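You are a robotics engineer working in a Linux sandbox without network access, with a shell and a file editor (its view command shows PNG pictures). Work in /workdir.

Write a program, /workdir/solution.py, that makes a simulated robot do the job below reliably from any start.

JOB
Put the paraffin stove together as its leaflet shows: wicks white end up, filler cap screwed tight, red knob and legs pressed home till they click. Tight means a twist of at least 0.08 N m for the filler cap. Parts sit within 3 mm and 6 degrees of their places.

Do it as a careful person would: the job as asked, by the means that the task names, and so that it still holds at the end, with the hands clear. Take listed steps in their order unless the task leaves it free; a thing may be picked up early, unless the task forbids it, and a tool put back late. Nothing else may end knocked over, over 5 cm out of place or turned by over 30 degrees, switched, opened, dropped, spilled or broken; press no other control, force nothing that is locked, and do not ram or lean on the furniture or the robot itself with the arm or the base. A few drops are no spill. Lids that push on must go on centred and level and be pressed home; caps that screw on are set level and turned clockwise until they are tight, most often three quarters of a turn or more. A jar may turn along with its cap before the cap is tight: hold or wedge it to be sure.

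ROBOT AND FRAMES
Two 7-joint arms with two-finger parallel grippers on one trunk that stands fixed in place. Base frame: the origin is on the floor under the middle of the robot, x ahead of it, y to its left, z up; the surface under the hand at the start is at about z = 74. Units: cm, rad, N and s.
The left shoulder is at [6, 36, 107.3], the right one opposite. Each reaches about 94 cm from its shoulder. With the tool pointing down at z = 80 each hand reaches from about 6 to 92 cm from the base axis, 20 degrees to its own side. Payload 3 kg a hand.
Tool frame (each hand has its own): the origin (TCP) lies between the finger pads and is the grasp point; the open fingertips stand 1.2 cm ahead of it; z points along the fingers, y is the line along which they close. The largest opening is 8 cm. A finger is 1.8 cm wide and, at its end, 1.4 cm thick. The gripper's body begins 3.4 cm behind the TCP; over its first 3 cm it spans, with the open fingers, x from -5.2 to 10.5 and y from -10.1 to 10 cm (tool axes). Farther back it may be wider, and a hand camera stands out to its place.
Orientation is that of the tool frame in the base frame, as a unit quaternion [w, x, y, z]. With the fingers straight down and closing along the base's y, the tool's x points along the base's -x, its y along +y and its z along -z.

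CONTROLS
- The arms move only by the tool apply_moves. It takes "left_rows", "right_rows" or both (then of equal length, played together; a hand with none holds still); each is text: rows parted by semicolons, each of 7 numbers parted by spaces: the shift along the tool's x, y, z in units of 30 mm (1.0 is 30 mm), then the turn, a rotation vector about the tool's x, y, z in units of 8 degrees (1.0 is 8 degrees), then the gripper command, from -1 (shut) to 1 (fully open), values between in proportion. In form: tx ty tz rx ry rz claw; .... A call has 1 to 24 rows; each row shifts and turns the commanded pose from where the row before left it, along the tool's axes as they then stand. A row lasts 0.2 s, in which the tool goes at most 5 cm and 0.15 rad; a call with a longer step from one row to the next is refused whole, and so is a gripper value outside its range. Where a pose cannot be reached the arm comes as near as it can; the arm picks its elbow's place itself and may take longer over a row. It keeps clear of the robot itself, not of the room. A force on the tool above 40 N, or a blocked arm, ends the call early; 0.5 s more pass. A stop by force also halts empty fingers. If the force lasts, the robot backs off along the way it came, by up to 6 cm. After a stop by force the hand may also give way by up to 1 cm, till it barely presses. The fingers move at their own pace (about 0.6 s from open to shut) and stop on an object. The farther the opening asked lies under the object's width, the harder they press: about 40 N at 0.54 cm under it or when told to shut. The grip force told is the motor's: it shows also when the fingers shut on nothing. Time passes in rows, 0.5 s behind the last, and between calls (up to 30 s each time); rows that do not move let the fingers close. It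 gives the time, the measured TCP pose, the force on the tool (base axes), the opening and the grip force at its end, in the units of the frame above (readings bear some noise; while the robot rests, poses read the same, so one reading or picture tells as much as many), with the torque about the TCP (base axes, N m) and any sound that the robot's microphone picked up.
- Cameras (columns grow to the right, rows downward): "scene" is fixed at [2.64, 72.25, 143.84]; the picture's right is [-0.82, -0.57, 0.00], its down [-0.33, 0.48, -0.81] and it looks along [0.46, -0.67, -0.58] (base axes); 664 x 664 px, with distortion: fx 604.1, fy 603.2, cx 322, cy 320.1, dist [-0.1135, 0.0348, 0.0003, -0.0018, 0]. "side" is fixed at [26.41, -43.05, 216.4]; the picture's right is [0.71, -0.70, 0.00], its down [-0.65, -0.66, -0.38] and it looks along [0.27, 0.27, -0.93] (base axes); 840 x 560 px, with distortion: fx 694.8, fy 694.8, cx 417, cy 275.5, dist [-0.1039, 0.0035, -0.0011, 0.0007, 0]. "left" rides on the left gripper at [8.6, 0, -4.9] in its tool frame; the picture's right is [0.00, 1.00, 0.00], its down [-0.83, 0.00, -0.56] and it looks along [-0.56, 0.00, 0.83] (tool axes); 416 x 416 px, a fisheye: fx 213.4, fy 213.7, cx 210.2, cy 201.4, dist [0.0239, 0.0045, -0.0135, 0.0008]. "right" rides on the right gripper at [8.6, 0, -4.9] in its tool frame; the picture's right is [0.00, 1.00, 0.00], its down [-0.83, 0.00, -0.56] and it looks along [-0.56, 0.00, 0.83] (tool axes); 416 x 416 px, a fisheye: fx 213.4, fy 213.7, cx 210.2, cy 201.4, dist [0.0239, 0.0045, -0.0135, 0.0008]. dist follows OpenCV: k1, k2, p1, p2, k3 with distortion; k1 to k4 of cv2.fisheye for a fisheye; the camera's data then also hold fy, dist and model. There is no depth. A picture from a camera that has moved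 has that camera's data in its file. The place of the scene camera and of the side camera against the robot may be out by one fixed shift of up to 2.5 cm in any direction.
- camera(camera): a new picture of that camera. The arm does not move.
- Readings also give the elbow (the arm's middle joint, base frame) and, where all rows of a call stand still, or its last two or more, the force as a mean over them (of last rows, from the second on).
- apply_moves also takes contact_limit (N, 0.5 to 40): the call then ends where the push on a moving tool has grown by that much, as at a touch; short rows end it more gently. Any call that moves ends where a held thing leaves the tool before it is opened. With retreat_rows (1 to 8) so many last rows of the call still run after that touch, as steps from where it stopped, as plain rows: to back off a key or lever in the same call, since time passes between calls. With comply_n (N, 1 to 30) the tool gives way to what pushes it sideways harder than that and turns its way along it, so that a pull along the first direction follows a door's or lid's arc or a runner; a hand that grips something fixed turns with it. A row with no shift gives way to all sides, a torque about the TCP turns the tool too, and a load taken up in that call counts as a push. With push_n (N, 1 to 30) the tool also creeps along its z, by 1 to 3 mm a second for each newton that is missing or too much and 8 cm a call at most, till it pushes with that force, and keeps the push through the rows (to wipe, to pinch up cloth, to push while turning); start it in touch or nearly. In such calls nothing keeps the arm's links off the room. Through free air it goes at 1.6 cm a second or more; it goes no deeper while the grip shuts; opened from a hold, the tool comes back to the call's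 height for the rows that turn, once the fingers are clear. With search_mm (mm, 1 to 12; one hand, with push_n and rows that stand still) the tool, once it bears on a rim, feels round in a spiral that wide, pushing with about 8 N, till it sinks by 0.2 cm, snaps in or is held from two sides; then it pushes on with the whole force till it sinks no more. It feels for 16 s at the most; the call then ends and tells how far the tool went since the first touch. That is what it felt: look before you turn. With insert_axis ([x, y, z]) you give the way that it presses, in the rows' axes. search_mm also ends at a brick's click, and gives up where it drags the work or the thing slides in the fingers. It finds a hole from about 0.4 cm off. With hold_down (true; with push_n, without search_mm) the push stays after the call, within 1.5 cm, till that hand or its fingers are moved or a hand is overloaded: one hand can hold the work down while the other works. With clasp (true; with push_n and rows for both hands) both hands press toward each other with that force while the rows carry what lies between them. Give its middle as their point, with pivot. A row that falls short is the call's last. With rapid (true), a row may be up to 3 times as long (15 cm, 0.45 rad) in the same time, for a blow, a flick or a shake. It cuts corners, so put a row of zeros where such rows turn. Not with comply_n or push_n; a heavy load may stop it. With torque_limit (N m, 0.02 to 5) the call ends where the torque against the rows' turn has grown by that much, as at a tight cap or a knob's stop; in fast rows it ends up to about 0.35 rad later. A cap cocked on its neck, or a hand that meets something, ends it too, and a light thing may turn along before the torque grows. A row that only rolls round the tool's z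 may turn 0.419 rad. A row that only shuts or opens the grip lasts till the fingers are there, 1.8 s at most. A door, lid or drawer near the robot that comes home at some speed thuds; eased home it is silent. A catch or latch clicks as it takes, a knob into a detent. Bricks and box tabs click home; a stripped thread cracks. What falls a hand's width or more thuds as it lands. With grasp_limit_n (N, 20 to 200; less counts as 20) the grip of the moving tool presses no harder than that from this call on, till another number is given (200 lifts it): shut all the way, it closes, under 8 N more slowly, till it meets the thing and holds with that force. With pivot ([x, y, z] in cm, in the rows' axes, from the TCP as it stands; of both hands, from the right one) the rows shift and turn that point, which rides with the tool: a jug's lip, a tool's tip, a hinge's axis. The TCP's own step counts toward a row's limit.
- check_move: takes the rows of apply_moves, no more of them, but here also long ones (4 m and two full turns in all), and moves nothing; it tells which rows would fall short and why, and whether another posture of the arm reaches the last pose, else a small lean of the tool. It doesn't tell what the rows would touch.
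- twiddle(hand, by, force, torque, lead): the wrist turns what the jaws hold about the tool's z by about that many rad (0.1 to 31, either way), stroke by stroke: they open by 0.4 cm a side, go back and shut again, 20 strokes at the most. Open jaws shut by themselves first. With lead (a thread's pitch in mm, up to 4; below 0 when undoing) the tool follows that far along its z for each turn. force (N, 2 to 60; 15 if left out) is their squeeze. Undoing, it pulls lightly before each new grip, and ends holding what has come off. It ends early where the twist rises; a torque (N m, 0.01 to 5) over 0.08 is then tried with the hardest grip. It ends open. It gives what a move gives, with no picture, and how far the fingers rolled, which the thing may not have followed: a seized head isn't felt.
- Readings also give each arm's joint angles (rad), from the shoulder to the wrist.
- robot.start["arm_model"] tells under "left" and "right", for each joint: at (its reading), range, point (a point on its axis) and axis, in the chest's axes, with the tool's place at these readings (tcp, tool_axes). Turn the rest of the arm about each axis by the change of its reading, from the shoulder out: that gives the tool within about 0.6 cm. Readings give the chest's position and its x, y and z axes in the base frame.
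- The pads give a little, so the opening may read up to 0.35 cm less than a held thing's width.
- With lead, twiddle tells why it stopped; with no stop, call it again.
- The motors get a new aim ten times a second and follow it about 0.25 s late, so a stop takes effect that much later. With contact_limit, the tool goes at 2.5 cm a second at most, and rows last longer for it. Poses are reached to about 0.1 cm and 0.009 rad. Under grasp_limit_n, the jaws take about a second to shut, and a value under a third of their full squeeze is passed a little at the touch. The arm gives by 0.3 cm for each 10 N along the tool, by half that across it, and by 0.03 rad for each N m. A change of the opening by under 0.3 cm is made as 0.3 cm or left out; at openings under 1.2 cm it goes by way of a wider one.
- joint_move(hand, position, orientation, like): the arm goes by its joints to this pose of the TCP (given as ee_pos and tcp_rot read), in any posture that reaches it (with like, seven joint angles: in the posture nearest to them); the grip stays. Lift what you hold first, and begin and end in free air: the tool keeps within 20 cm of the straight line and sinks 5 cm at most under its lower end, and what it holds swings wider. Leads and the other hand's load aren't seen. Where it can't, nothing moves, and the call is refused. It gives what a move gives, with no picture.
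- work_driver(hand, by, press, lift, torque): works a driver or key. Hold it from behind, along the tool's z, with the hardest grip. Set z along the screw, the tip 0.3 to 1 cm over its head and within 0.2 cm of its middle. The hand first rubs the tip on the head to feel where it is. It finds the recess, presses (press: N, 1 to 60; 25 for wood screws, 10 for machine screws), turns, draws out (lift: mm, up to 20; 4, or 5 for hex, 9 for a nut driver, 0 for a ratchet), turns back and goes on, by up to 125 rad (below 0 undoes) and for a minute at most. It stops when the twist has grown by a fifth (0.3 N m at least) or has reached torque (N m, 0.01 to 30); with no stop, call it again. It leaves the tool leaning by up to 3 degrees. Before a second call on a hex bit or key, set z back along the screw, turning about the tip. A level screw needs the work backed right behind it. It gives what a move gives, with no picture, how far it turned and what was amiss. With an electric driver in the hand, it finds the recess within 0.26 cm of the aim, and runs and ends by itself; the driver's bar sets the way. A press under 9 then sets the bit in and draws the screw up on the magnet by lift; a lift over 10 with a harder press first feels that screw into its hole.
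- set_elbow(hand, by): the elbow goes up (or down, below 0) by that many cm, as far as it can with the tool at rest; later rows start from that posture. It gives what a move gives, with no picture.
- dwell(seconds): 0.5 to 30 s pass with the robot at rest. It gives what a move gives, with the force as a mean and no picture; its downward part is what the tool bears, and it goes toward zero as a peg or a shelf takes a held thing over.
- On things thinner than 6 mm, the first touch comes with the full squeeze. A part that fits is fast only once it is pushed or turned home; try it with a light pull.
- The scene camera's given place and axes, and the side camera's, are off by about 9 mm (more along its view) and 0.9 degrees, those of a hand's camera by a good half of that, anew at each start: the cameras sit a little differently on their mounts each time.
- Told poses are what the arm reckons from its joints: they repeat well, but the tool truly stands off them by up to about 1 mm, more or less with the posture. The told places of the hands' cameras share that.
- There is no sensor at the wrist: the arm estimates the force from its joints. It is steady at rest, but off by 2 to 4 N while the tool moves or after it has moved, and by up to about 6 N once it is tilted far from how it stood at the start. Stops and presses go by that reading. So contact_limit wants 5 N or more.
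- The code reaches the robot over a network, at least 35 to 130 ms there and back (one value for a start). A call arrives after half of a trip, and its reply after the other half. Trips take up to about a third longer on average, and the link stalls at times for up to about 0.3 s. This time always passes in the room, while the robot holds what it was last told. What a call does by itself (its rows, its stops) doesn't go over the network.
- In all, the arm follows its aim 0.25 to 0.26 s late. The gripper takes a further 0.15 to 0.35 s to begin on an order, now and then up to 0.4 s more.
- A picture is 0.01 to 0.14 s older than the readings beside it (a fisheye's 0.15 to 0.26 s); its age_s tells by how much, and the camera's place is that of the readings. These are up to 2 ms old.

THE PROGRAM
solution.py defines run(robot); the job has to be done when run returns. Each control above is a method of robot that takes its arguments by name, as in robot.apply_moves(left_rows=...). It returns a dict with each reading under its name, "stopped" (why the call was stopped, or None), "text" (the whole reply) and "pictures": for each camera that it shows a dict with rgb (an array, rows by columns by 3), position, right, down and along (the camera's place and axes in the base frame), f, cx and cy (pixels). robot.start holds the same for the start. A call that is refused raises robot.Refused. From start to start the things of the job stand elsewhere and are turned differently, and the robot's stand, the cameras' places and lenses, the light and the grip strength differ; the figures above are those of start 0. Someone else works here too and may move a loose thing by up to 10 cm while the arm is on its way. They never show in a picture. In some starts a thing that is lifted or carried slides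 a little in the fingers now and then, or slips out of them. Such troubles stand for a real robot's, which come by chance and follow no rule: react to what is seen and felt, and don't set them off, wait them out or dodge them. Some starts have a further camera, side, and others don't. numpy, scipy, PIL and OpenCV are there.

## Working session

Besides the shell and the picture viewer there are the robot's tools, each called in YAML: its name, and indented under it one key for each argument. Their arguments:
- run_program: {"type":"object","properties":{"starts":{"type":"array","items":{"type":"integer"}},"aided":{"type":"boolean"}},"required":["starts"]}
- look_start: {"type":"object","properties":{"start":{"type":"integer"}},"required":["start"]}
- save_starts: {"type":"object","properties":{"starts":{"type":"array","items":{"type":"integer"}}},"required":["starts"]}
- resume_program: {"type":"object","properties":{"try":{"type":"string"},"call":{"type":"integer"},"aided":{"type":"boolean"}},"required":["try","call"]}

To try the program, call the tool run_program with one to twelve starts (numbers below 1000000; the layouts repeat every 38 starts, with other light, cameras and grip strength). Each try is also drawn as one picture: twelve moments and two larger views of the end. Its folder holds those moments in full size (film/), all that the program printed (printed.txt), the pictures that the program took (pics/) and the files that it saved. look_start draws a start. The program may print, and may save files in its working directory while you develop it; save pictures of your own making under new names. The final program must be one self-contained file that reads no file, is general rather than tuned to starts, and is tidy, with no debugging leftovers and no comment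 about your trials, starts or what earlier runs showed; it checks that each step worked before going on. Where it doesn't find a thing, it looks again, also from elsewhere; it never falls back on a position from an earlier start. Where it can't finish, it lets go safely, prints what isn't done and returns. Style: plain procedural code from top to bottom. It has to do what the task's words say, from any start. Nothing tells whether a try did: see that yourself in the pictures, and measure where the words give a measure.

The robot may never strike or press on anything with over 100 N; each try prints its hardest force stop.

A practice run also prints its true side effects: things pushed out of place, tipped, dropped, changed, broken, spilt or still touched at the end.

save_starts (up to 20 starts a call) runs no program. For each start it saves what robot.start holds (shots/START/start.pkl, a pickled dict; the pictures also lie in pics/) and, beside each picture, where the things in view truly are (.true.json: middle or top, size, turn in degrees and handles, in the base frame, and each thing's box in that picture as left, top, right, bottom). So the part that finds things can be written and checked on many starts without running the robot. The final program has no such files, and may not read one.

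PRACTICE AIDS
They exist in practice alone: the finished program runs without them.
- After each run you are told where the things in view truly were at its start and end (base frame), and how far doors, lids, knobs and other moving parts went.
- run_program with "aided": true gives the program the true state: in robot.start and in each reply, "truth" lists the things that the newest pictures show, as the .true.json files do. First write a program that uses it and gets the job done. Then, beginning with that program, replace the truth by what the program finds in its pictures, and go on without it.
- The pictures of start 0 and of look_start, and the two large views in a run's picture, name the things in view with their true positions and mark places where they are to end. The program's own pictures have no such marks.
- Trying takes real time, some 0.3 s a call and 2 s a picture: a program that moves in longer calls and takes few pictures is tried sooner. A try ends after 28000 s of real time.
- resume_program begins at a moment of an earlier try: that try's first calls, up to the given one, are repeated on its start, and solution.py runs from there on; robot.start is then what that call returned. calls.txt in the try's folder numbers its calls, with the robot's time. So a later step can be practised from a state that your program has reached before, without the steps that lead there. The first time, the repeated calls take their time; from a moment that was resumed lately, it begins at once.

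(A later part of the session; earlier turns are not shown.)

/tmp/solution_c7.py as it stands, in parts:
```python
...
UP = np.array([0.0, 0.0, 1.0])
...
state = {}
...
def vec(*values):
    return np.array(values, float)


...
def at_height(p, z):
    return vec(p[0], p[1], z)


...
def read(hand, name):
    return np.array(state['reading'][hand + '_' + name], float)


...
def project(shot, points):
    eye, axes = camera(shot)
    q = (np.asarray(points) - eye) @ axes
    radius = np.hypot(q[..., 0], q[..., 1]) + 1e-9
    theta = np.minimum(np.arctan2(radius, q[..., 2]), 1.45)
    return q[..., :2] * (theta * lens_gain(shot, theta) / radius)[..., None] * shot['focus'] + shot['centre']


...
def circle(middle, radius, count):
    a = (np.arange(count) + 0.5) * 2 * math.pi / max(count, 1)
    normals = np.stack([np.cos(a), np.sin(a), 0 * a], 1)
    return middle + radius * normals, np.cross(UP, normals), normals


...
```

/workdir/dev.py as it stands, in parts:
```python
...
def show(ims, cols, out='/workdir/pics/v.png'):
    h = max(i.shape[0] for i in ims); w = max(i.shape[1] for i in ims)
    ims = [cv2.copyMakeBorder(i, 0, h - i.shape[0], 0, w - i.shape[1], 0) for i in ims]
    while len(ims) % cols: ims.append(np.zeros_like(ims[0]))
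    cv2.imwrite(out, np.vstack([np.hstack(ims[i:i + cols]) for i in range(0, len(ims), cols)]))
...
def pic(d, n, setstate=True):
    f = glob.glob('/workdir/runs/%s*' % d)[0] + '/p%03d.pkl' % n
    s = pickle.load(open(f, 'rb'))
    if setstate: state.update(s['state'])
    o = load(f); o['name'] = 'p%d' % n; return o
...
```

View /workdir/pics/v.png

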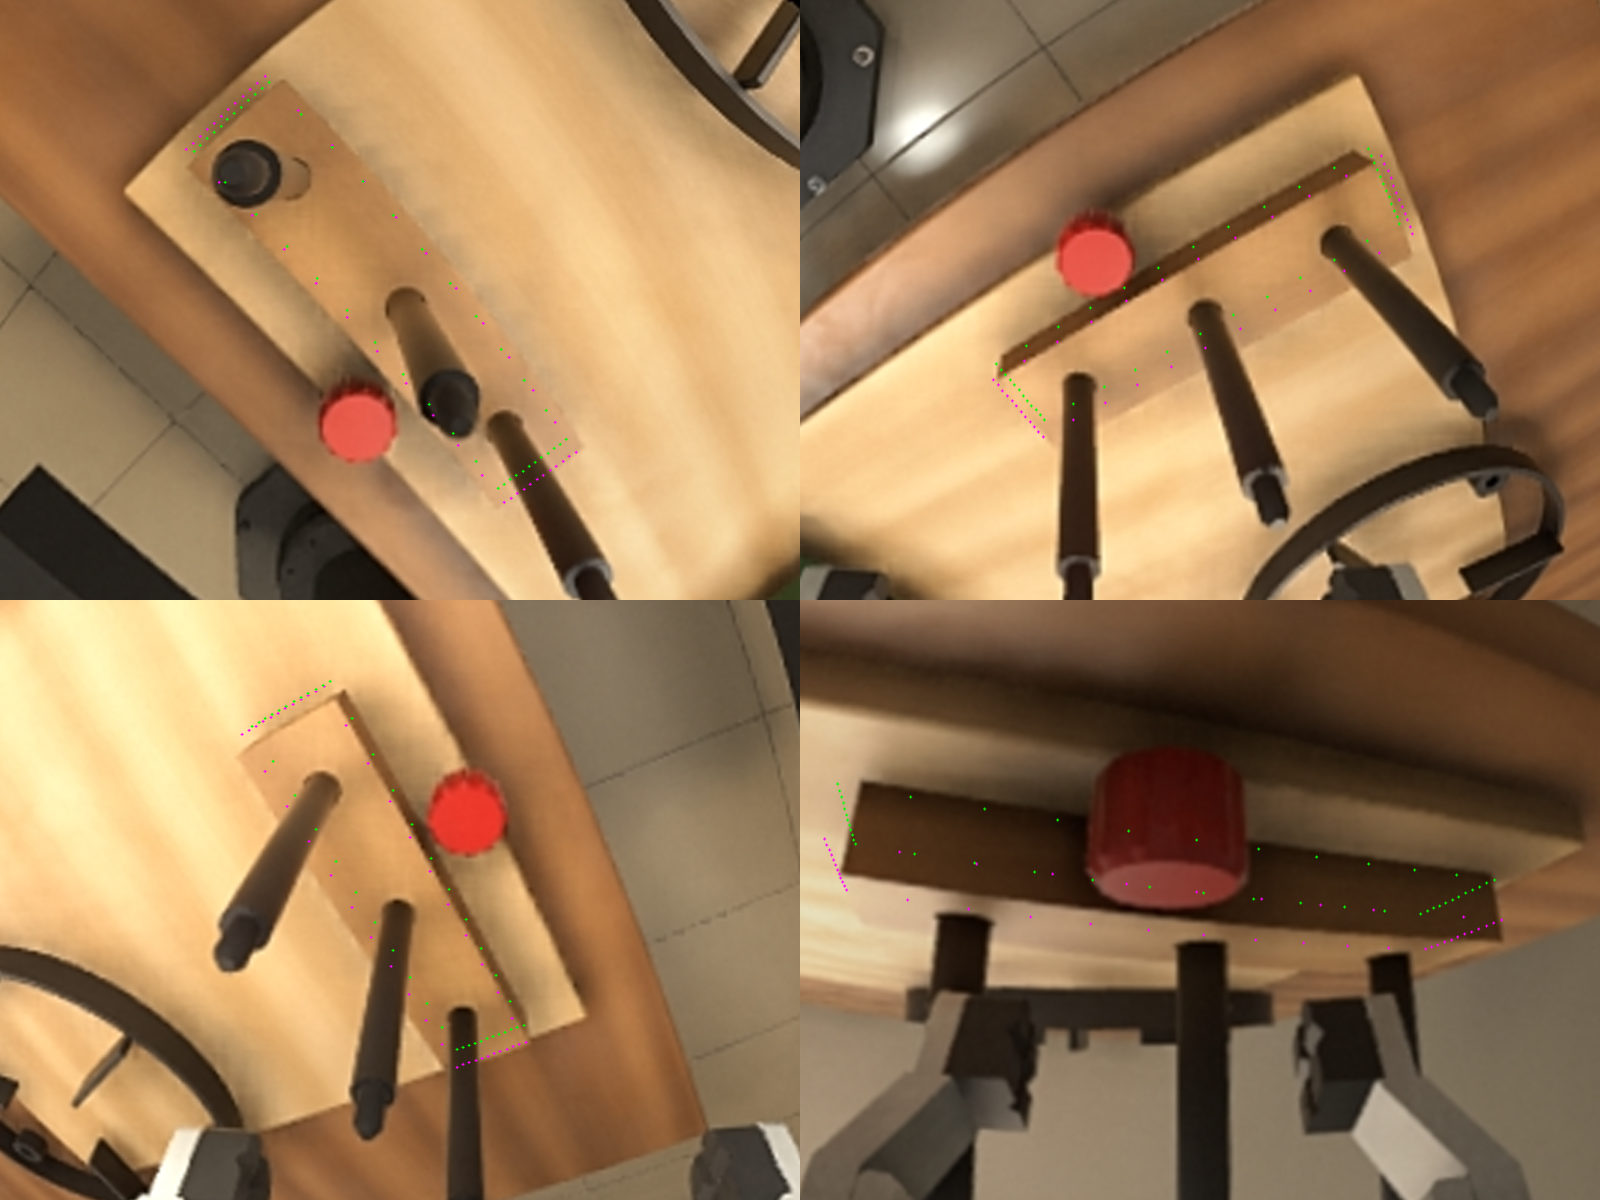

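```bash
cd /workdir && cat > /tmp/rk2.py <<'E'
exec(open('/workdir/dev.py').read())
from scipy.optimize import least_squares
obs={37:((800,600),{(-1,-1,0):(862,781),(-1,1,0):(1493,875),(-1,-1,1):(841,873),(-1,1,1):(1502,940)}),
     35:((800,0),{(-1,-1,0):(1003,356),(-1,-1,1):(1000,379),(-1,1,0):(1354,150),(-1,1,1):(1376,161),(1,1,1):(1411,257)}),
     36:((0,600),{(-1,-1,0):(345,690),(-1,-1,1):(341,697),(1,-1,1):(240,755)}),
     34:((0,0),{(1,1,1):(286,80),(-1,1,1):(188,168),(1,-1,1):(582,447),(-1,-1,1):(496,508)})}
data=[]
for n,(o,cs) in obs.items():
    s=pic('035_start13',n); B=state['board'][1]
    legs=sorted(state['loose']['leg'],key=lambda p:p[0][1]); mid=at_height(legs[1][0],0)
    u=project(s,mid+UP*76)*3
    for k,px in cs.items():
        q=(np.array(px)-o-[399.5,299.5]+u+0.5)/3-0.5
        data.append((s,k,q,dict(state['mount'])))
def res(x):
    r=[]
    for s,k,q,m in data:
        state['mount']=m
        r+=list(project(s,mid+B@vec(x[3]+k[0]*x[0],x[4]+k[1]*x[1],75.2+k[2]*x[2]))-q)
    return r
f=least_squares(res,[1.7,8.5,1.2,0,0]); print(f.x,np.round(f.fun,1))
# wick rack
ims=[]
import re
for d,ns in (('035_start24',None),):
    L=[l for l in open('/workdir/runs/%s/log.txt'%d) if ' pick wick' in l]
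    for l in L[1:8:2]:
        n=int(l.split()[1][1:]); s=pic(d,n); B=state['board'][1]
        P=np.array([p for k,p in state['racks'] if k=='wick']); mid=at_height(P.mean(0),0)
        sc=3; im=cv2.resize(np.ascontiguousarray(s['raw'][:,:,::-1]),None,fx=sc,fy=sc,interpolation=cv2.INTER_CUBIC)
        for z,col in ((76.4,(255,0,255)),(75.2,(0,255,0))):
          c=[mid+B@vec(a*4.7,b*8.2,z) for a,b in ((1,1),(1,-1),(-1,-1),(-1,1),(1,1))]
          for a,b in zip(c,c[1:]):
            for u in project(s,np.linspace(a,b,20)): cv2.circle(im,tuple((((u+.5)*sc-.5)).astype(int)),1,col,-1)
        u=project(s,mid+UP*76)*sc
        ims.append(cv2.getRectSubPix(im,(800,600),(float(u[0]),float(u[1]))))
show(ims,2)
E
python3 /tmp/rk2.py
```

```text
[ 2.009  7.958  1.913 -0.004 -0.016] [-0.3  0.2 -1.3 -0.2 -0.1 -0.  -0.6  0.2 -0.3 -1.1 -1.  -0.6 -0.3 -0.5 -0.8 -0.2  0.1 -1.   0.2 -0.2 -1.6  0.8 -1.1  0.6 -1.1 -0.3 -0.7 -0.1 -0.1 -0.7 -0.6
 -0.3]
```

View /workdir/pics/v.png

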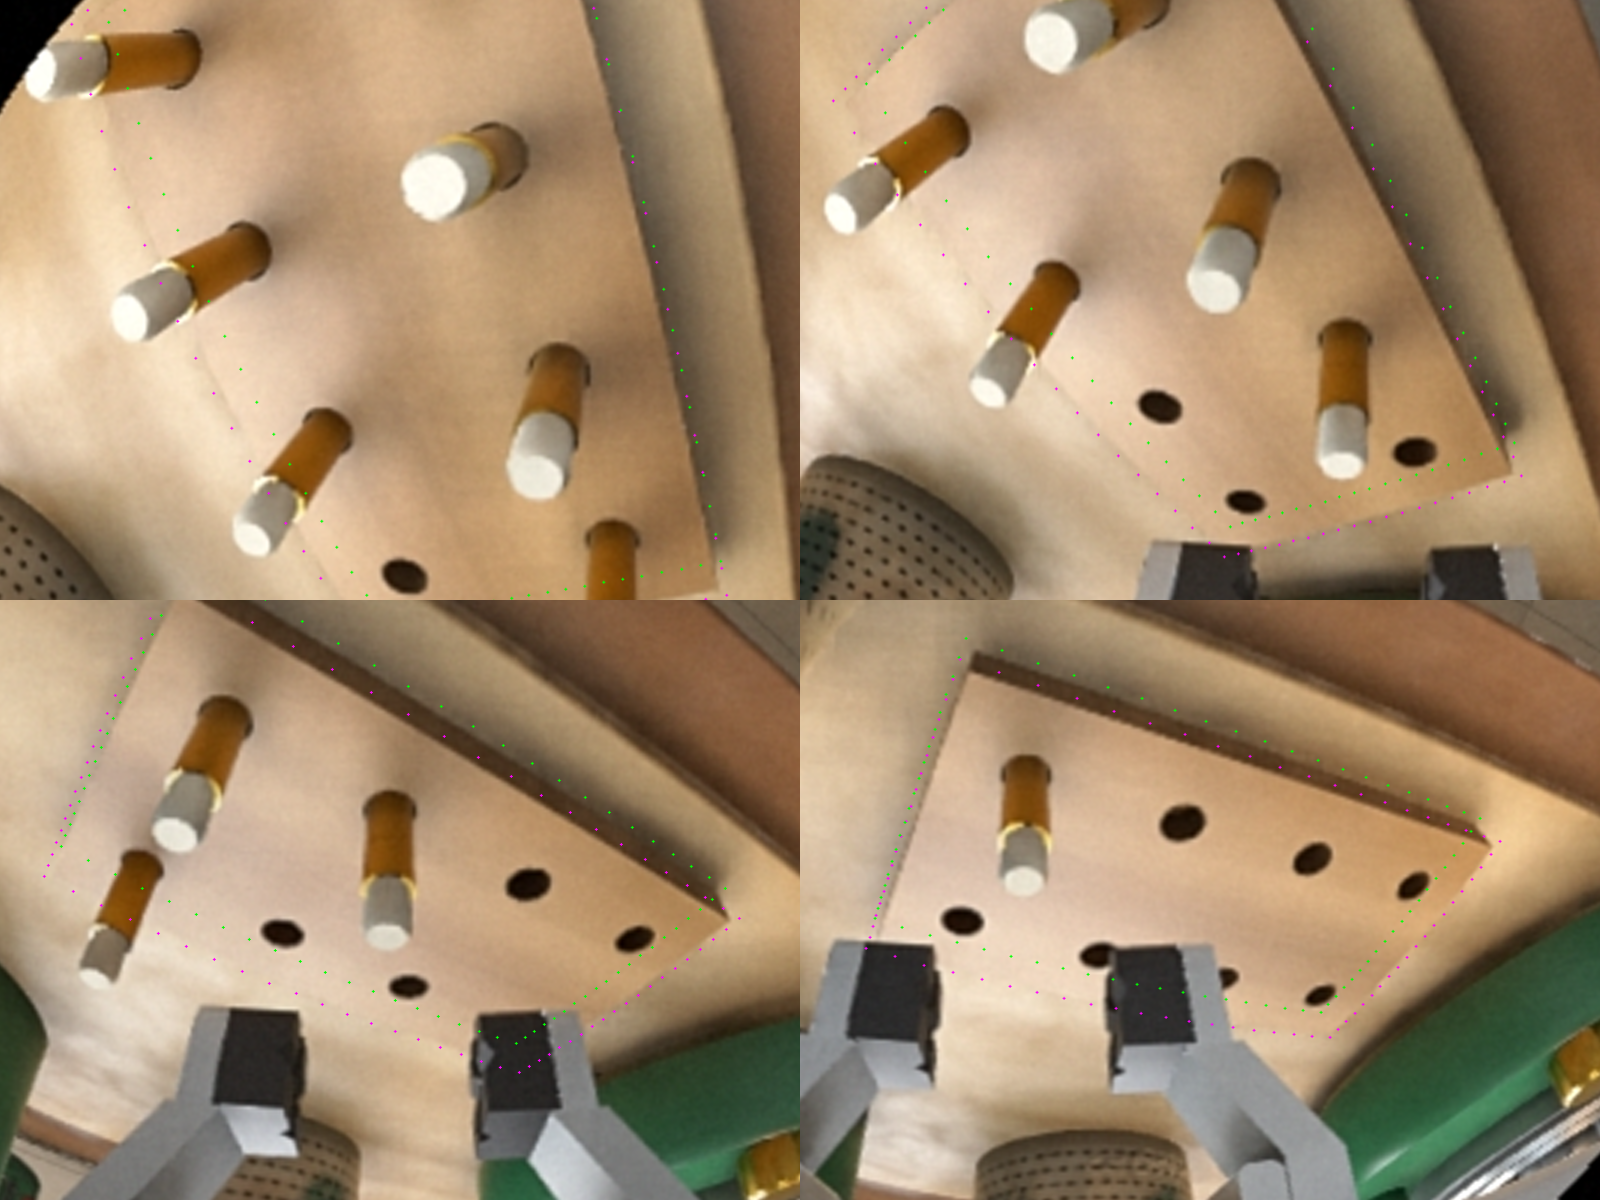

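```bash
cd /workdir && grep -n "RACK\b\|'rack'\|racks" src/[a-z]_*.py | cut -c1-220; cat src/f_find.py; cat reg.py
```

```text
src/a_head.py:14:TABLE, BOARD, RACK = 74.0, 75.2, 76.4
src/f_find.py:112:    ways, mouth = slopes / np.linalg.norm(slopes, axis=-1, keepdims=True), at_height(hole, RACK + 0.1)
src/f_find.py:153:                       for z in np.arange(TABLE + CELL, RACK + 1.5 + length / 2, CELL)])
src/f_find.py:156:    groups += [leaning_in(shots, name, hole) for kind, hole in state['racks']
src/f_find.py:165:        if TABLE - 0.4 < lowest < RACK + 0.6:
src/g_room.py:30:    for name, point in state['racks']:
src/g_room.py:31:        solids.append(solid((point, state['board'][1]), RACK - BOARD, half=PARTS[name]['rack']))
src/i_look.py:54:        if tilt_of(pose) < 0.1 and past_edge(pose[0])[0] < -1.0 and all(norm(pose[0] - point) > 1.0 for _, point in state['racks']):
src/i_look.py:55:            state['racks'].append((name, at_height(pose[0], BOARD)))
src/j_work.py:425:    state.update(robot=robot, reading=robot.start, heard='', hand='left', held=None, done=set(), racks=[], tried=[], tight=False, turned=0.0,
# ---------------------------------------------------------------- finding the parts
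# state['loose'] holds, for each kind of part, the poses of those that are not on the stove yet.

LEVEL = [1.0, 1.0, 0.02, 1e-3, 1e-3, 0.3]
FREE = [1.0, 1.0, 0.5, 0.3, 0.3, 0.3]


def past_edge(point):
    """How far a point lies outside the board, and the way out."""
    p, R = state['board']
    local = (point - p) @ R
    over = np.abs(local[:2]) - BOARD_HALF
    k = int(np.argmax(over))
    return over[k], R[:, k] * np.sign(local[k])


def across_edge(name, point, z, yaw):
    """The pose of a part that stands on both the table and the board's edge, with its axis at height z over the point."""
    radius, height = PARTS[name]['radius'] - 0.05, PARTS[name]['height']
    over, out = past_edge(point)
    tilts = np.linspace(math.asin((BOARD - TABLE) / (2 * radius)), 0.7, 200)
    feet = (BOARD - TABLE) / np.tan(tilts) - radius * np.cos(tilts)
    steady = np.minimum.accumulate(feet + height / 2 * np.sin(tilts)) > 0
    tilt = tilts[np.argmin(np.abs(feet + z * np.sin(tilts) - over) + FAR * ~steady)]
    foot = at_height(point - out * z * math.sin(tilt), TABLE + radius * math.sin(tilt))
    return foot, turn(np.cross(UP, out) * tilt) @ spun(yaw)


def standing_poses(name, point, yaw=0.0):
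    """The ways a part can stand with its middle near a point: on the board, on the table or across the edge."""
    radius = PARTS[name]['radius']
    over = past_edge(point)[0]
    poses = [(at_height(point, BOARD), spun(yaw))] if over < 1.0 else []
    if over > radius - 1.0:
        poses.append((at_height(point, TABLE), spun(yaw)))
    if -0.7 < over < radius + 1.5 and name not in RACKED:
        poses.append(across_edge(name, point, PARTS[name]['height'] * (0.5 if name in SQUAT else 0.9), yaw))
    return poses


def lying_pose(name, point, heading):
    level = BOARD if past_edge(point)[0] < 0 else TABLE
    middle = at_height(point, level + PARTS[name]['radius'] - 0.03)
    return middle - flat(heading) * PARTS[name]['height'] / 2, pointing(flat(heading))


def fit_part(shots, name, pose, slack, reaches=(6, 4, 3, 2, 2)):
    """Fits a part's pose; a round part does not turn about its own axis."""
    about = middle_of(name, pose), np.eye(3)
    pose, quality = fit(shots, outline_of(name, has_fallen(name, pose)), pose, slack, reaches, screens_but(name), about)
    return (pose if name == 'pan support' else (pose[0], pointing(pose[1][:, 2]))), quality


def screens_but(name):
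    """The cylinders that can hide something: the tank and the big parts."""
    screens = [(state['tank'][0], UP, 11.3, 5.3)]
    for other in ('inner sleeve', 'outer sleeve', 'heat shield'):
        if other != name and (other, 0) in state['done']:
            screens.append((seat_of((other, 0)), UP, PARTS[other]['radius'] + 0.1, PARTS[other]['height']))
    return screens


def fit_resting(shots, name, pose):
    """Fits a part that rests as the first guess does; a pose in which it could not stay counts for less."""
    radius, height = PARTS[name]['radius'], PARTS[name]['height']
    pose, quality = fit_part(shots, name, pose, LEVEL)
    slanting = 0.03 < tilt_of(pose) < 1.0
    for _ in range(2 * slanting):
        pose = across_edge(name, middle_of(name, pose), height / 2, bearing(pose[1][:, 0]))
        pose, quality = fit_part(shots, name, pose, LEVEL, (4, 3, 2, 2))
    over = past_edge(middle_of(name, pose))[0]
    if slanting:
        can_stay = -0.3 < over < radius + 0.8
    elif placed(pose, hull_of(name))[:, 2].min() > BOARD - 0.5:
        can_stay = over < 0.3
    else:
        can_stay = over > min(radius, height / 2) - 0.25
    return pose, quality * (1.0 - 0.05 * slanting if can_stay else 0.7)


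def best_pose(shots, name, guesses):
    """The best of several first guesses; a part that fits none of them well may lean on something else."""
    pose, quality = max((fit_resting(shots, name, guess) for guess in guesses), key=lambda result: result[1])
    if name not in RACKED:
        free, better = fit_part(shots, name, pose, FREE, (4, 3, 2, 2))
        if better > quality + (0.25 if name in SQUAT else 0.08):
            return free, better
    return pose, quality


def guesses_at(name, point):
    yaws = np.arange(8) * THIRD / 8 if name == 'pan support' else [0.0]
    guesses = [guess for yaw in yaws for guess in standing_poses(name, point, yaw)]
    if name in SQUAT:
        guesses += [lying_pose(name, point, heading) for heading in np.arange(4) * math.pi / 4]
    return guesses


def agreement(shots, colour, points):
    """The share of the pictures that show a kind of surface at the points; one or two alone count for less."""
    total, count = 0.0, 0.0
    for shot in shots:
        pixels = project(shot, points).astype(np.float32)
        seen = cv2.remap(shot['clear'], pixels, None, cv2.INTER_LINEAR)
        total, count = total + seen * cv2.remap(layer(shot, colour), pixels, None, cv2.INTER_LINEAR), count + seen
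    return total / np.maximum(count, 2.2 + 0.1 * len(shots))


def leaning_in(shots, name, hole):
    """First guesses for a wick or leg that leans in a hole of its rack."""
    slopes = grid((0, 0), (7.2, 7.2)) / 8.0 + UP
    ways, mouth = slopes / np.linalg.norm(slopes, axis=-1, keepdims=True), at_height(hole, RACK + 0.1)
    scores = sum(agreement(shots, colour, mouth + ways * (z - 1.0)) for colour, z, weight, _ in PARTS[name]['standing'] if weight > 0)
    way = ways.reshape(-1, 3)[np.argmax(cv2.blur(scores, (3, 3)))]
    return [(mouth - way * depth, pointing(way)) for depth in (0.2, 0.7, 1.2)] * bool(scores.max() > 0.7)


def best_rod(cloud, radius, length):
    """The points that make up the rod with the most points in it and the fewest close round it."""
    pairs = cloud[np.random.default_rng(0).integers(len(cloud), size=(2, 40000))]
    spans = np.linalg.norm(pairs[0] - pairs[1], axis=1)
    best, most = np.zeros(len(cloud), bool), 0.0
    for start, end in zip(*pairs[:, (spans > 0.55 * length) & (spans < length)][:, :1500]):
        ways = cloud - (start + end) / 2
        along = ways @ unit(end - start)
        across = np.sqrt(np.abs((ways * ways).sum(1) - along ** 2)) + FAR * (np.abs(along) > 0.65 * length)
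        score = np.sum(across < radius + 0.15) - 0.5 * np.sum(np.abs(across - radius - 1.0) < 0.4)
        if score > most:
            best, most = across < radius + 0.15, score
    return best


def rods_in(cloud, radius, length):
    """Lists of first guesses for the rods that a cloud of points holds."""
    found = []
    while len(found) < 5 and len(cloud) > 20:
        rod = cloud[best_rod(cloud, radius, length)]
        if len(rod) < 5 * length:
            break
        axis = np.linalg.svd(rod - rod.mean(0), full_matrices=False)[2][0]
        middle = rod.mean(0) + axis * np.percentile((rod - rod.mean(0)) @ axis, [3, 97]).mean()
        found.append([(middle - way * (length / 2 + slide), pointing(way)) for way in (axis, -axis) for slide in (0, -0.5, 0.5)])
        cloud = cloud[distances(cloud, np.array([solid(found[-1][0], length, 0.0)])) > 1.0]
    return found


def fallen_rods(shots, name, points, allowed, standing):
    """The poses and qualities of wicks or legs that lean or lie in any way."""
    part = PARTS[name]
    colour, length = part['rod']
    solids = np.array([*room(*state['loose'][name])] + [solid(pose, part['height'], 0.9) for pose in standing])
    cloud = np.vstack([points[allowed & (agreement(shots, colour, points + UP * z) > 0.7)] + UP * z
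                       for z in np.arange(TABLE + CELL, RACK + 1.5 + length / 2, CELL)])
    cloud = cloud[::1 + len(cloud) // 30000]
    groups = rods_in(cloud[distances(cloud, solids) > 0.15], part['radius'], length)
    groups += [leaning_in(shots, name, hole) for kind, hole in state['racks']
               if kind == name and all(norm(hole - pose[0]) > 1.0 for pose in standing)]
    found = []
    for guesses in filter(None, groups):
        fits = [fit_part(shots, name, guess, FREE, (8, 6, 4, 3, 2, 2)) for guess in guesses]
        pose, quality = max(fits, key=lambda result: result[1])
        note('rod', name, middle_of(name, pose), round(math.degrees(tilt_of(pose))), [round(q, 2) for _, q in fits])
        lowest = placed(pose, hull_of(name))[:, 2].min()
        ground = BOARD if past_edge(middle_of(name, pose))[0] < 0 and lowest > BOARD - 0.5 else TABLE
        if TABLE - 0.4 < lowest < RACK + 0.6:
            found.append((raised(pose, max(0.0, ground - lowest)), quality - 0.12))
    return found


def missing(name):
    return len(PARTS[name]['places']) - sum(item[0] == name for item in state['done'])


def distinct(name, found):
    """Of (pose, quality, score) entries the surest for each place, the surest first."""
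    kept = []
    for entry in sorted(found, key=lambda entry: -entry[1] * entry[2]):
        ways = [middle_of(name, entry[0]) - middle_of(name, other[0]) for other in kept]
        if all(norm(way[:2]) > 2.0 * PARTS[name]['radius'] for way in ways):
            kept.append(entry)
    return kept


def candidates(shots, name, middle, reach):
    """The poses round a middle at which the pictures show this kind of part, as (pose, quality, score)."""
    part = PARTS[name]
    points = grid(at_height(middle, BOARD), np.add(reach, part['radius'] + 4.0))
    on_board = np.abs((points - state['board'][0]) @ state['board'][1])
    allowed = (on_board[..., 0] < BOARD_HALF[0] + 16) & (on_board[..., 1] < BOARD_HALF[1] + 14)
    allowed &= (np.abs(points - middle)[..., :2] <= reach).all(-1)
    allowed &= np.linalg.norm((points - state['tank'][0])[..., :2], axis=-1) > 11.0 + part['radius']
    on_leaflet = (points - state['leaflet'][0]) @ state['leaflet'][1]
    allowed &= (on_leaflet[..., 0] < 1.5 - part['radius']) | (np.abs(on_leaflet[..., 1]) > 21.0)
    wanted = missing(name)
    spots = hunt(shots, part['standing'], points, allowed=allowed, count=wanted + 3 + 5 * (name in RACKED))
    usual = max(spots[wanted - 1][0], 0.05)
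    found = [(*best_pose(shots, name, guesses_at(name, point)), score) for score, point, _ in spots if score > 0.5 * usual]
    for pose in state['loose'][name]:
        if (np.abs(middle_of(name, pose) - middle)[:2] <= reach).all():
            found.append((*fit_part(shots, name, pose, FREE if has_fallen(name, pose) else LEVEL), 0.7 * usual))
    if 'lying' in part:
        for score, point, heading in hunt(shots, part['lying'], points, np.arange(18) * math.pi / 18, allowed, 3):
            found.append((*best_pose(shots, name, [lying_pose(name, point, heading + k * math.pi) for k in (0, 1)]), score))
    standing = [pose for pose, quality, _ in distinct(name, found) if quality > 0.52 and tilt_of(pose) < 0.1]
    if name in RACKED and len(standing) < wanted:
        found += [(*result, usual) for result in fallen_rods(shots, name, points, allowed, standing)]
    return distinct(name, found)


# offline planner regression: reg.py RUN_PREFIX...
exec(open('/workdir/dev.py').read()); fake_robot()
def note(*a): pass
for d in sum((sorted(glob.glob('runs/%s*'%a)) for a in sys.argv[1:]),[]):
    cp(d[5:],0); state['tried']=[]; out=[]
    for item in [(name, k) for name in PARTS for k in range(len(PARTS[name]['places']))]:
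        name=item[0]
        if not state['loose'][name]: out.append(name+' MISSING'); continue
        src=sorted(state['loose'][name],key=lambda p:round(norm(p[0]-state['tank'][0])))[0]
        f=plans(name,src,home_of(item),True) if not (name in SQUAT and tilt_of(src)>.1) else []
        if f: out.append('%.1f'%f[0][0])
        else:
            o=plan_rest(item,src); out.append('%s:rest%.1f'%(name[:5],o[0][0][0]) if o else name+' NONE')
        state['loose'][name]=[p for p in state['loose'][name] if p is not src]; state['done'].add(item)
        if name=='filler cap':
            out.append('T%d'%sum(len(ways_to_hold(h,name,home_of(item),grip_of((0,0),z,0,0),open_gap(name),room(),(0,STROKE/2,STROKE))) for h in SIDE for z in (1.8,2.0)))
    print(d[5:],*out,flush=True)
```

```bash
cd /workdir; awk '$1>=860 && $1<=1010' runs/035_start21/log.txt | cut -c1-260;  awk '$1>=895 && $1<=975' runs/035_start21/joints.txt | cut -c1-200; cat runs/035_start21/printed.txt
```

```text
 862 p100 stock heat shield [76.49, -34.08, 75.2] t0.00 q0.62 s0.70;
 862 p100 PLAN ('heat shield', 0) right cost 0.69 src [ 76.49 -34.08  75.2 ] tilt 0.00 grip [0.   7.28 8.5 ] lean 0.00 yaws 1.10 1.40 stretch 55.5 51.4
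 870 p101 pick heat shield [ 76.57 -34.03  75.2 ] shift [0.08 0.05 0.  ] 0.5
 877 p101 grip 0.29
 887 p103 held [-0.01  0.03 -0.11] [-0.01 -0.   -0.01] 0.65
 887 p103 tank [59.6   0.81 75.22] shift [-0.03 -0.05  0.03] -0.0 0.83
 895 p103   spy over [([59.5, 0.8, 87.6], 0)] thought [59.61  0.85 87.61] [([59.6, 0.9, 79.1], -89.0)]
 897 p103 touch [0.05 0.13 0.13]
 905 p105 tank [59.64  0.83 75.21] shift [ 0.04  0.02 -0.01] 0.0015 0.69
 905 p105 home [-0.05  0.24 -0.  ] 0.008 0.68 0.0
 905 p105   spy end [([59.6, 0.9, 86.3], 0)] thought  [([59.6, 0.9, 79.1], -89.0)]
 905 p105 checkpoint 13
 911 p105 PLAN ('leg', 0) left cost 0.51 src [50.88 28.89 75.2 ] tilt 0.00 grip [ 0.   0.  10.3] lean 0.00 yaws -0.89 -1.21 stretch 36.7 63.8
 916 p106 pick leg [50.83 28.94 75.2 ] shift [-0.05  0.05 -0.  ] 0.88
 923 p106 grip 1.11
 931 p106 TROUBLE (('leg', 0),) the left hand did not get to its place left hand out of reach, approached as far as the arm can: row 24 (row 24: joint 1 at its end (1 is at the shoulder); short by 2.1 cm and 0.14 rad)
 950 p106 down [0.02 0.02 0.  ]
1000 p116 tank [59.65  0.85 75.18] shift [ 0.01  0.02 -0.03] -0.0031 0.82
1000 p116 stock leg [50.84, 34.39, 75.2] t0.00 q0.67 s1.47; [87.43, -33.19, 74.0] t0.00 q0.16 s1.55;
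1000 p116 stock pan support [67.27, 41.05, 75.21] t0.00 q0.74 s0.55;
895 right apply_moves 0.768 0.353 -0.084 2.033 0.033 0.749 -0.744 52.450 1.940 91.270 0.004 -0.647 0.763 -0.003 19.910 -23.600 134.090 
897 right apply_moves 0.770 0.375 -0.084 2.035 0.030 0.723 -0.730 52.480 2.060 90.080 0.005 -0.644 0.765 -0.006 20.300 -23.110 133.680 
899 right apply_moves 0.768 0.372 -0.084 2.039 0.030 0.721 -0.730 52.390 1.960 90.090 0.005 -0.644 0.765 -0.006 20.210 -23.200 133.700 
901 right apply_moves 0.764 0.291 -0.080 2.014 0.017 0.827 -0.724 52.490 1.940 95.030 0.006 -0.644 0.765 -0.006 18.700 -24.800 135.200 
905 right apply_moves 0.525 0.394 0.099 1.798 -0.047 0.953 -2.058 58.670 1.290 97.010 0.001 0.976 -0.217 -0.001 22.600 -25.420 133.300 
911 right apply_moves -0.250 -0.773 -0.276 2.346 -0.188 1.548 -0.440 31.730 -55.900 122.060 0.002 0.003 1.000 0.001 -10.390 -34.100 135.500 
912 left apply_moves 0.435 -1.028 -0.637 2.302 -0.539 1.737 -0.026 32.000 55.960 122.010 0.001 -0.002 1.000 -0.002 -13.400 50.400 129.290 
916 left apply_moves 1.735 -0.211 -1.613 2.531 -0.360 0.635 -0.471 50.860 28.850 90.990 -0.002 0.429 0.903 -0.001 15.310 41.500 138.090 
917 left apply_moves 1.721 -0.213 -1.604 2.536 -0.365 0.625 -0.478 50.920 28.980 90.990 0.003 0.433 0.902 0.000 15.200 41.600 138.090 
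920 left apply_moves 2.098 -0.314 -2.012 2.524 -0.560 0.557 -0.332 50.870 28.900 86.460 -0.002 0.429 0.903 -0.001 18.990 43.600 136.300 
922 left apply_moves 2.143 -0.340 -2.070 2.524 -0.613 0.531 -0.295 50.850 28.870 85.480 0.002 0.429 0.903 0.000 19.800 44.100 135.800 
923 left apply_moves 2.143 -0.340 -2.070 2.524 -0.613 0.531 -0.295 50.850 28.870 85.480 0.002 0.429 0.903 -0.001 19.800 44.100 135.800 
925 left apply_moves 1.993 -0.244 -1.885 2.532 -0.450 0.581 -0.405 50.890 28.900 88.480 -0.002 0.430 0.903 0.004 17.300 41.970 137.410 
931 left apply_moves 2.857 -1.143 -1.597 1.412 -1.143 1.609 -2.162 62.820 -3.240 104.520 0.001 0.997 -0.076 0.000 35.990 36.200 120.210 short
932 left apply_moves 2.857 -1.110 -1.618 1.407 -1.108 1.597 -2.175 62.870 -3.120 105.190 0.002 0.997 -0.076 0.001 35.690 36.110 121.000 short
933 left apply_moves 2.857 -1.107 -1.614 1.400 -1.105 1.606 -2.178 62.940 -3.000 105.690 0.002 0.997 -0.076 0.001 35.590 36.000 121.110 short
934 left apply_moves 2.859 -1.098 -1.609 1.388 -1.098 1.616 -2.176 62.990 -2.880 106.380 0.002 0.997 -0.072 0.001 35.400 36.000 121.410 short
935 left apply_moves 2.854 -1.091 -1.604 1.391 -1.098 1.614 -2.176 63.020 -2.760 106.910 0.004 0.997 -0.071 0.004 35.310 36.100 121.590 short
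936 left apply_moves 2.859 -1.065 -1.621 1.377 -1.068 1.611 -2.189 63.130 -2.720 107.570 0.003 0.997 -0.071 0.004 35.000 35.900 122.310 short
937 left apply_moves 2.859 -1.052 -1.607 1.356 -1.054 1.628 -2.192 63.200 -2.480 108.980 0.008 0.998 -0.066 0.003 34.800 35.790 122.710 
941 left apply_moves 2.033 -1.019 -1.470 2.182 -1.058 1.342 -1.520 55.190 19.130 98.930 -0.001 0.958 0.287 0.001 25.200 56.000 124.600 
946 left apply_moves 2.117 -1.075 -1.702 2.227 -1.234 1.182 -1.459 55.150 19.040 88.530 -0.001 0.958 0.287 0.001 27.690 55.910 121.390 
948 left apply_moves 2.136 -1.093 -1.751 2.225 -1.265 1.150 -1.452 55.160 19.080 86.510 0.002 0.958 0.286 -0.002 28.210 55.890 120.510 
950 left apply_moves 2.150 -1.094 -1.775 2.224 -1.288 1.138 -1.442 55.150 19.120 85.500 -0.001 0.958 0.287 0.002 28.510 55.710 120.300 
952 left apply_moves 2.150 -1.093 -1.775 2.224 -1.288 1.138 -1.440 55.150 19.110 85.490 -0.001 0.958 0.287 0.002 28.510 55.710 120.300 
954 left apply_moves 2.098 -1.049 -1.662 2.229 -1.192 1.197 -1.473 55.100 19.110 90.460 -0.001 0.958 0.287 0.002 27.120 55.900 122.420 
956 left apply_moves 2.051 -1.026 -1.546 2.213 -1.110 1.276 -1.503 55.060 19.140 95.390 -0.001 0.958 0.287 0.002 25.710 56.110 123.900 
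962 left apply_moves 0.565 -1.108 -0.675 2.286 -0.609 1.810 0.061 32.000 56.020 121.990 -0.002 -0.001 1.000 -0.003 -12.710 53.980 127.180 
966 right apply_moves 0.096 0.031 0.393 2.222 0.138 1.159 0.419 46.730 -11.840 98.770 -0.149 0.000 0.989 -0.001 14.300 -31.980 138.590 
968 right apply_moves -0.154 -0.023 0.115 2.281 -0.010 1.182 -0.031 50.720 -37.880 98.680 -0.149 0.000 0.989 -0.001 13.490 -36.210 139.090 
972 right apply_moves -0.171 0.187 0.112 2.040 -0.333 1.070 -0.970 61.050 -43.700 98.730 -0.128 -0.515 0.844 -0.075 19.900 -37.390 136.800 
Trying again: the left hand did not get to its place
Passing over: the left hand did not get to its place
Passing over: the left hand did not get to its place
The stove is put together.
```

```bash
cd /workdir && cat > /tmp/js.py <<'E'
import glob,numpy as np,sys
for f in sorted(sum((glob.glob('runs/%s*/joints.txt'%a) for a in sys.argv[1:]),[])):
    out=[]
    for h in ('left','right'):
        L=[l.split() for l in open(f) if l.split()[1]==h]
        J=np.array([[float(v) for v in l[3:10]] for l in L])
        out.append('%s j1 %.1f..%.1f j3 %.1f..%.1f j5 %.1f..%.1f j7 %.1f..%.1f jm %d short %d'%(h[0],J[:,0].min(),J[:,0].max(),J[:,2].min(),J[:,2].max(),J[:,4].min(),J[:,4].max(),J[:,6].min(),J[:,6].max(),sum(l[2]=='joint_move' for l in L),sum(l[-1]=='short' for l in L)))
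    print(f[5:-11],*out,sep=' | ')
E
python3 /tmp/js.py 030 031 032 033 034 035
```

```text
030_start22 | l j1 -0.6..1.9 j3 -1.2..1.1 j5 -1.0..0.9 j7 -3.2..1.3 jm 0 short 0 | r j1 -1.5..1.7 j3 -0.8..2.1 j5 -1.5..1.3 j7 -2.5..2.1 jm 1 short 0
030_start3 | l j1 -0.3..2.4 j3 -2.6..0.6 j5 -1.4..1.4 j7 -3.0..2.1 jm 16 short 0 | r j1 -2.6..1.7 j3 -1.2..2.3 j5 -1.5..0.9 j7 -2.7..1.7 jm 4 short 0
031_start0 | l j1 -0.5..0.7 j3 -0.2..0.5 j5 -0.3..0.3 j7 -2.5..1.4 jm 0 short 0 | r j1 -0.8..1.0 j3 -0.4..0.9 j5 -0.9..0.3 j7 -1.0..1.5 jm 0 short 0
031_start11 | l j1 -0.2..0.6 j3 -0.5..0.4 j5 -0.4..0.3 j7 -2.5..1.4 jm 0 short 0 | r j1 -0.2..0.6 j3 -0.4..0.5 j5 -0.4..0.3 j7 -0.9..1.7 jm 0 short 0
031_start12 | l j1 -0.2..0.5 j3 -0.3..0.4 j5 -0.3..0.3 j7 -2.4..1.5 jm 0 short 0 | r j1 -0.1..1.4 j3 -0.7..0.4 j5 -0.4..0.4 j7 -2.5..1.7 jm 0 short 0
031_start13 | l j1 -0.2..0.7 j3 -0.5..0.4 j5 -0.4..0.3 j7 -2.3..1.5 jm 0 short 0 | r j1 -0.1..1.1 j3 -0.4..0.5 j5 -0.4..0.4 j7 -1.6..1.8 jm 0 short 0
031_start15 | l j1 -0.4..0.4 j3 -0.3..0.5 j5 -0.8..0.3 j7 -2.5..1.4 jm 0 short 0 | r j1 -0.8..0.6 j3 -0.4..0.7 j5 -0.5..0.3 j7 -2.2..1.5 jm 0 short 0
031_start7 | l j1 -0.3..0.4 j3 -0.3..0.5 j5 -0.4..0.2 j7 -2.5..1.3 jm 0 short 0 | r j1 0.0..0.9 j3 -0.6..0.3 j5 -0.5..0.4 j7 -0.8..1.7 jm 0 short 0
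032_start0 | l j1 -0.7..0.8 j3 -0.4..0.9 j5 -1.0..0.5 j7 -2.9..1.5 jm 0 short 0 | r j1 -2.6..1.0 j3 -0.4..2.3 j5 -1.4..1.0 j7 -2.8..1.6 jm 1 short 0
032_start11 | l j1 -0.7..0.7 j3 -0.5..0.6 j5 -0.5..0.3 j7 -2.9..1.5 jm 0 short 0 | r j1 -0.8..1.1 j3 -0.8..0.9 j5 -0.9..0.8 j7 -2.5..1.7 jm 1 short 0
032_start12 | l j1 -0.3..1.3 j3 -0.8..0.4 j5 -0.6..0.3 j7 -2.5..1.5 jm 0 short 0 | r j1 -2.6..1.5 j3 -0.8..2.5 j5 -0.8..1.3 j7 -2.8..1.7 jm 2 short 0
032_start13 | l j1 -1.7..0.7 j3 -1.1..1.3 j5 -1.0..1.2 j7 -3.2..1.5 jm 6 short 2 | r j1 -2.4..1.4 j3 -0.7..2.3 j5 -1.3..0.5 j7 -2.3..1.9 jm 1 short 6
032_start15 | l j1 -0.4..0.8 j3 -0.5..0.5 j5 -0.8..0.5 j7 -3.0..1.4 jm 0 short 0 | r j1 -1.0..0.6 j3 -0.4..1.0 j5 -0.8..0.3 j7 -2.4..1.5 jm 0 short 0
032_start7 | l j1 -0.9..0.5 j3 -0.5..0.8 j5 -0.7..0.4 j7 -3.1..1.3 jm 0 short 0 | r j1 -2.6..1.6 j3 -0.7..2.3 j5 -0.8..0.7 j7 -2.6..2.1 jm 1 short 0
033_start12 | l j1 -0.2..2.8 j3 -2.0..0.4 j5 -1.5..0.8 j7 -2.7..1.8 jm 1 short 0 | r j1 -2.5..1.6 j3 -0.9..2.5 j5 -0.9..1.1 j7 -2.8..1.7 jm 1 short 0
033_start13 | l j1 -2.3..0.7 j3 -0.5..1.8 j5 -0.4..1.3 j7 -3.2..1.5 jm 0 short 0 | r j1 -2.5..0.7 j3 -0.4..2.5 j5 -0.8..0.8 j7 -2.4..1.9 jm 1 short 0
033_start16 | l j1 -0.9..1.0 j3 -0.5..1.0 j5 -0.7..0.5 j7 -2.7..1.7 jm 0 short 0 | r j1 -0.8..1.6 j3 -0.7..1.0 j5 -1.3..0.4 j7 -2.4..2.1 jm 0 short 0
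033_start19 | l j1 -0.3..1.1 j3 -0.7..0.6 j5 -0.6..0.9 j7 -2.9..1.9 jm 0 short 0 | r j1 -0.9..0.8 j3 -0.4..0.7 j5 -0.9..0.7 j7 -2.6..1.6 jm 0 short 0
034_start13 | l j1 -1.8..-1.0 j3 0.6..1.3 j5 0.5..1.3 j7 -3.2..0.0 jm 0 short 0 | r j1 -0.6..-0.6 j3 -0.0..-0.0 j5 -0.0..-0.0 j7 -0.7..-0.7 jm 0 short 0
035_start13 | l j1 -1.8..1.4 j3 -1.6..1.3 j5 -1.1..1.2 j7 -3.2..1.5 jm 2 short 4 | r j1 -0.6..1.2 j3 -0.5..0.9 j5 -1.1..0.6 j7 -2.6..1.9 jm 1 short 1
035_start21 | l j1 -0.7..2.9 j3 -2.6..0.5 j5 -1.3..1.0 j7 -3.1..1.5 jm 4 short 6 | r j1 -0.2..1.0 j3 -0.7..0.4 j5 -0.3..0.4 j7 -2.5..1.5 jm 0 short 0
035_start22 | l j1 -0.2..2.6 j3 -2.7..0.3 j5 -1.4..0.8 j7 -2.9..1.3 jm 2 short 0 | r j1 -0.6..1.1 j3 -0.5..0.9 j5 -1.1..0.8 j7 -2.5..1.8 jm 2 short 0
035_start24 | l j1 -0.3..1.2 j3 -1.0..0.5 j5 -0.6..0.7 j7 -3.1..1.4 jm 1 short 0 | r j1 -0.6..0.7 j3 -0.5..0.4 j5 -0.4..0.3 j7 -2.5..1.5 jm 1 short 0
035_start25 | l j1 -0.9..2.9 j3 -2.0..0.6 j5 -1.4..1.3 j7 -2.8..1.4 jm 3 short 0 | r j1 -2.5..0.9 j3 -0.7..2.5 j5 -0.9..0.4 j7 -2.4..1.6 jm 2 short 0
```

```bash
cd /workdir && cat > /tmp/js2.py <<'E'
import glob,numpy as np,sys
for f in sorted(sum((glob.glob('runs/%s*/joints.txt'%a) for a in sys.argv[1:]),[])):
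    for h in ('left','right'):
        L=[l.split() for l in open(f) if l.split()[1]==h]
        J=np.array([[float(v) for v in l[3:13]] for l in L])
        k=[i for i in range(3,len(J)) if abs(J[i,2])>1.2 and abs(J[i-1,2])<=1.2]
        for i in k[:2]:
            print(f[5:-11],h[0],L[i][0],' > '.join('%.1f %.1f %.1f (%.0f %.0f %.0f)'%(*J[m,:3],*J[m,7:]) for m in range(i-2,min(i+3,len(J)))))
E
python3 /tmp/js2.py 032 033 035 | cut -c1-220
```

```text
032_start0 r 1409 -0.4 0.6 1.1 (50 -2 90) > -0.4 0.6 1.1 (50 -2 89) > -0.6 0.8 1.3 (49 -3 90) > -0.6 0.9 1.3 (49 -3 89) > -2.6 1.3 2.3 (32 -52 108)
032_start0 r 1502 -0.8 -0.9 0.7 (36 -40 104) > -1.2 -0.9 0.6 (32 -52 108) > -1.9 -1.0 1.9 (69 -17 92) > -1.2 -0.9 0.5 (32 -52 108) > -2.1 -0.7 2.2 (69 -16 92)
032_start12 r 368 -0.6 -0.8 0.1 (32 -52 108) > -0.6 -0.8 0.1 (32 -52 108) > -1.2 -0.8 2.1 (38 20 90) > -1.3 -0.9 2.3 (38 20 80) > -1.3 -1.0 2.3 (38 20 80)
032_start12 r 474 -0.1 0.6 0.9 (53 1 90) > -0.3 0.7 1.1 (52 2 92) > -2.6 1.3 2.3 (32 -52 108) > -0.5 -0.8 -0.0 (32 -52 108) > -0.2 -0.2 0.9 (38 -8 99)
032_start13 l 342 -0.2 -0.8 -0.3 (32 52 108) > -1.0 -1.1 1.1 (32 41 92) > -1.2 -1.3 1.3 (33 41 92) > -1.7 -1.3 0.8 (32 52 108) > 0.2 -1.0 -0.6 (32 52 108)
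032_start13 r 395 0.9 1.2 0.9 (33 42 92) > 0.9 1.2 0.9 (33 42 92) > -0.8 0.9 1.8 (32 -2 99) > -2.4 1.5 2.3 (32 -52 108) > -0.5 -0.8 -0.0 (32 -52 108)
032_start13 r 592 1.2 1.3 0.2 (33 42 78) > 1.2 1.2 0.3 (33 42 83) > -0.5 0.0 1.3 (39 -2 99) > -0.7 -0.8 0.1 (32 -52 108) > -0.5 -0.3 0.7 (43 -28 99)
032_start7 r 395 1.6 0.3 -0.7 (40 6 92) > -0.1 -0.2 0.6 (41 -20 92) > -1.5 -0.4 2.1 (42 -20 80) > -1.6 -0.5 2.2 (42 -20 78) > -1.6 -0.5 2.3 (42 -20 77)
032_start7 r 846 -1.0 -0.9 0.4 (32 -52 108) > -1.0 -0.9 0.4 (32 -52 108) > -1.2 -0.4 1.5 (48 -26 91) > -0.9 -0.9 0.3 (32 -52 108) > -0.7 -0.1 0.9 (48 -25 92)
033_start12 l 1015 0.7 -1.2 -0.7 (32 56 122) > 0.7 -1.2 -0.7 (32 56 122) > 1.3 -1.0 -1.4 (42 33 91) > 1.3 -1.0 -1.4 (42 33 91) > 1.4 -1.0 -1.6 (42 33 86)
033_start12 l 1067 2.8 -0.9 -1.8 (56 -3 95) > 0.9 -1.3 -0.7 (32 56 122) > 2.7 -1.2 -1.6 (56 -3 99) > 0.9 -1.3 -0.7 (32 56 122) > 0.9 -1.3 -0.7 (32 56 122)
033_start12 r 376 -0.7 -0.7 0.0 (32 -56 122) > -0.7 -0.7 0.0 (32 -56 122) > -1.1 -0.9 2.0 (38 20 90) > -1.2 -1.1 2.1 (38 20 80) > -1.2 -1.1 2.1 (38 20 80)
033_start12 r 427 -1.4 -0.7 2.3 (44 13 87) > -1.0 -0.8 0.2 (32 -56 122) > -1.3 -0.9 2.0 (45 13 90) > -1.3 -0.9 2.0 (45 13 89) > -1.0 -0.8 0.2 (32 -56 122)
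033_start13 l 360 -0.1 -0.8 -0.4 (32 56 122) > -1.0 -1.1 1.1 (32 41 92) > -1.2 -1.3 1.3 (34 41 92) > -1.8 -1.1 0.7 (32 56 122) > -1.3 -1.4 1.3 (33 43 92)
033_start13 l 366 -1.2 -1.3 1.3 (34 41 92) > -1.8 -1.1 0.7 (32 56 122) > -1.3 -1.4 1.3 (33 43 92) > -1.6 -0.9 0.6 (32 56 122) > -1.0 -1.4 1.1 (32 30 99)
033_start13 r 174 -0.0 0.5 0.9 (38 3 82) > -0.2 0.4 1.0 (38 3 87) > -0.4 0.6 1.3 (37 3 90) > -0.4 0.6 1.2 (37 3 88) > -2.5 1.2 2.5 (32 -56 122)
033_start13 r 192 -2.5 1.2 2.5 (32 -56 122) > -0.6 -0.7 -0.0 (32 -56 122) > -1.1 -0.6 1.9 (40 11 96) > -0.6 -0.7 -0.1 (32 -56 122) > 0.2 0.3 0.7 (45 6 96)
035_start13 l 81 0.8 -0.5 -0.6 (36 26 99) > 0.6 -0.4 -1.0 (40 52 99) > 1.0 -0.1 -1.3 (50 58 99) > 0.2 -0.9 -0.6 (32 56 122) > 0.6 0.2 -0.6 (58 38 99)
035_start13 l 349 0.4 -1.0 -0.6 (32 56 122) > -1.0 -1.1 1.1 (32 41 92) > -1.2 -1.3 1.3 (33 41 92) > -1.8 -1.1 0.7 (32 56 122) > 0.5 -1.0 -0.6 (32 56 122)
035_start21 l 916 0.5 -1.0 -0.6 (32 56 122) > 0.4 -1.0 -0.6 (32 56 122) > 1.7 -0.2 -1.6 (51 29 91) > 1.7 -0.2 -1.6 (51 29 91) > 2.1 -0.3 -2.0 (51 29 86)
035_start21 l 1000 0.7 0.4 -1.0 (61 52 99) > 0.7 0.7 -0.9 (69 32 99) > 1.3 0.2 -1.2 (56 25 99) > 0.7 -1.2 -0.7 (32 56 122) > 2.1 -1.2 -1.5 (54 19 94)
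035_start22 l 342 1.3 0.2 -0.6 (40 9 84) > 0.6 -1.2 -0.7 (32 56 122) > 2.3 -1.1 -1.6 (44 8 90) > 2.3 -1.1 -1.6 (44 8 90) > 2.3 -1.2 -1.7 (44 8 84)
035_start22 l 358 0.7 -1.2 -0.7 (32 54 120) > 0.6 -1.2 -0.7 (32 56 122) > 2.5 -0.4 -1.8 (45 7 90) > 2.6 -0.5 -2.1 (45 7 85) > 0.6 -1.1 -0.7 (32 56 122)
035_start25 l 1181 0.5 -1.0 -0.6 (32 56 122) > 0.4 -1.0 -0.6 (32 56 122) > 1.6 -0.5 -1.7 (53 37 91) > 1.6 -0.5 -1.7 (53 37 91) > 1.8 -0.5 -1.9 (53 37 87)
035_start25 l 1234 2.8 -0.9 -2.0 (63 -0 95) > 0.7 -1.2 -0.7 (32 56 122) > 2.8 -1.1 -1.7 (62 -1 99) > 0.7 -1.2 -0.7 (32 56 122) > 0.7 -1.2 -0.7 (32 56 122)
035_start25 r 976 -0.2 0.4 0.7 (62 -13 93) > -0.5 0.6 1.0 (62 -11 93) > -0.7 0.8 1.2 (61 -12 93) > -2.5 1.2 2.5 (32 -56 122) > -2.5 1.2 2.5 (32 -56 122)
```

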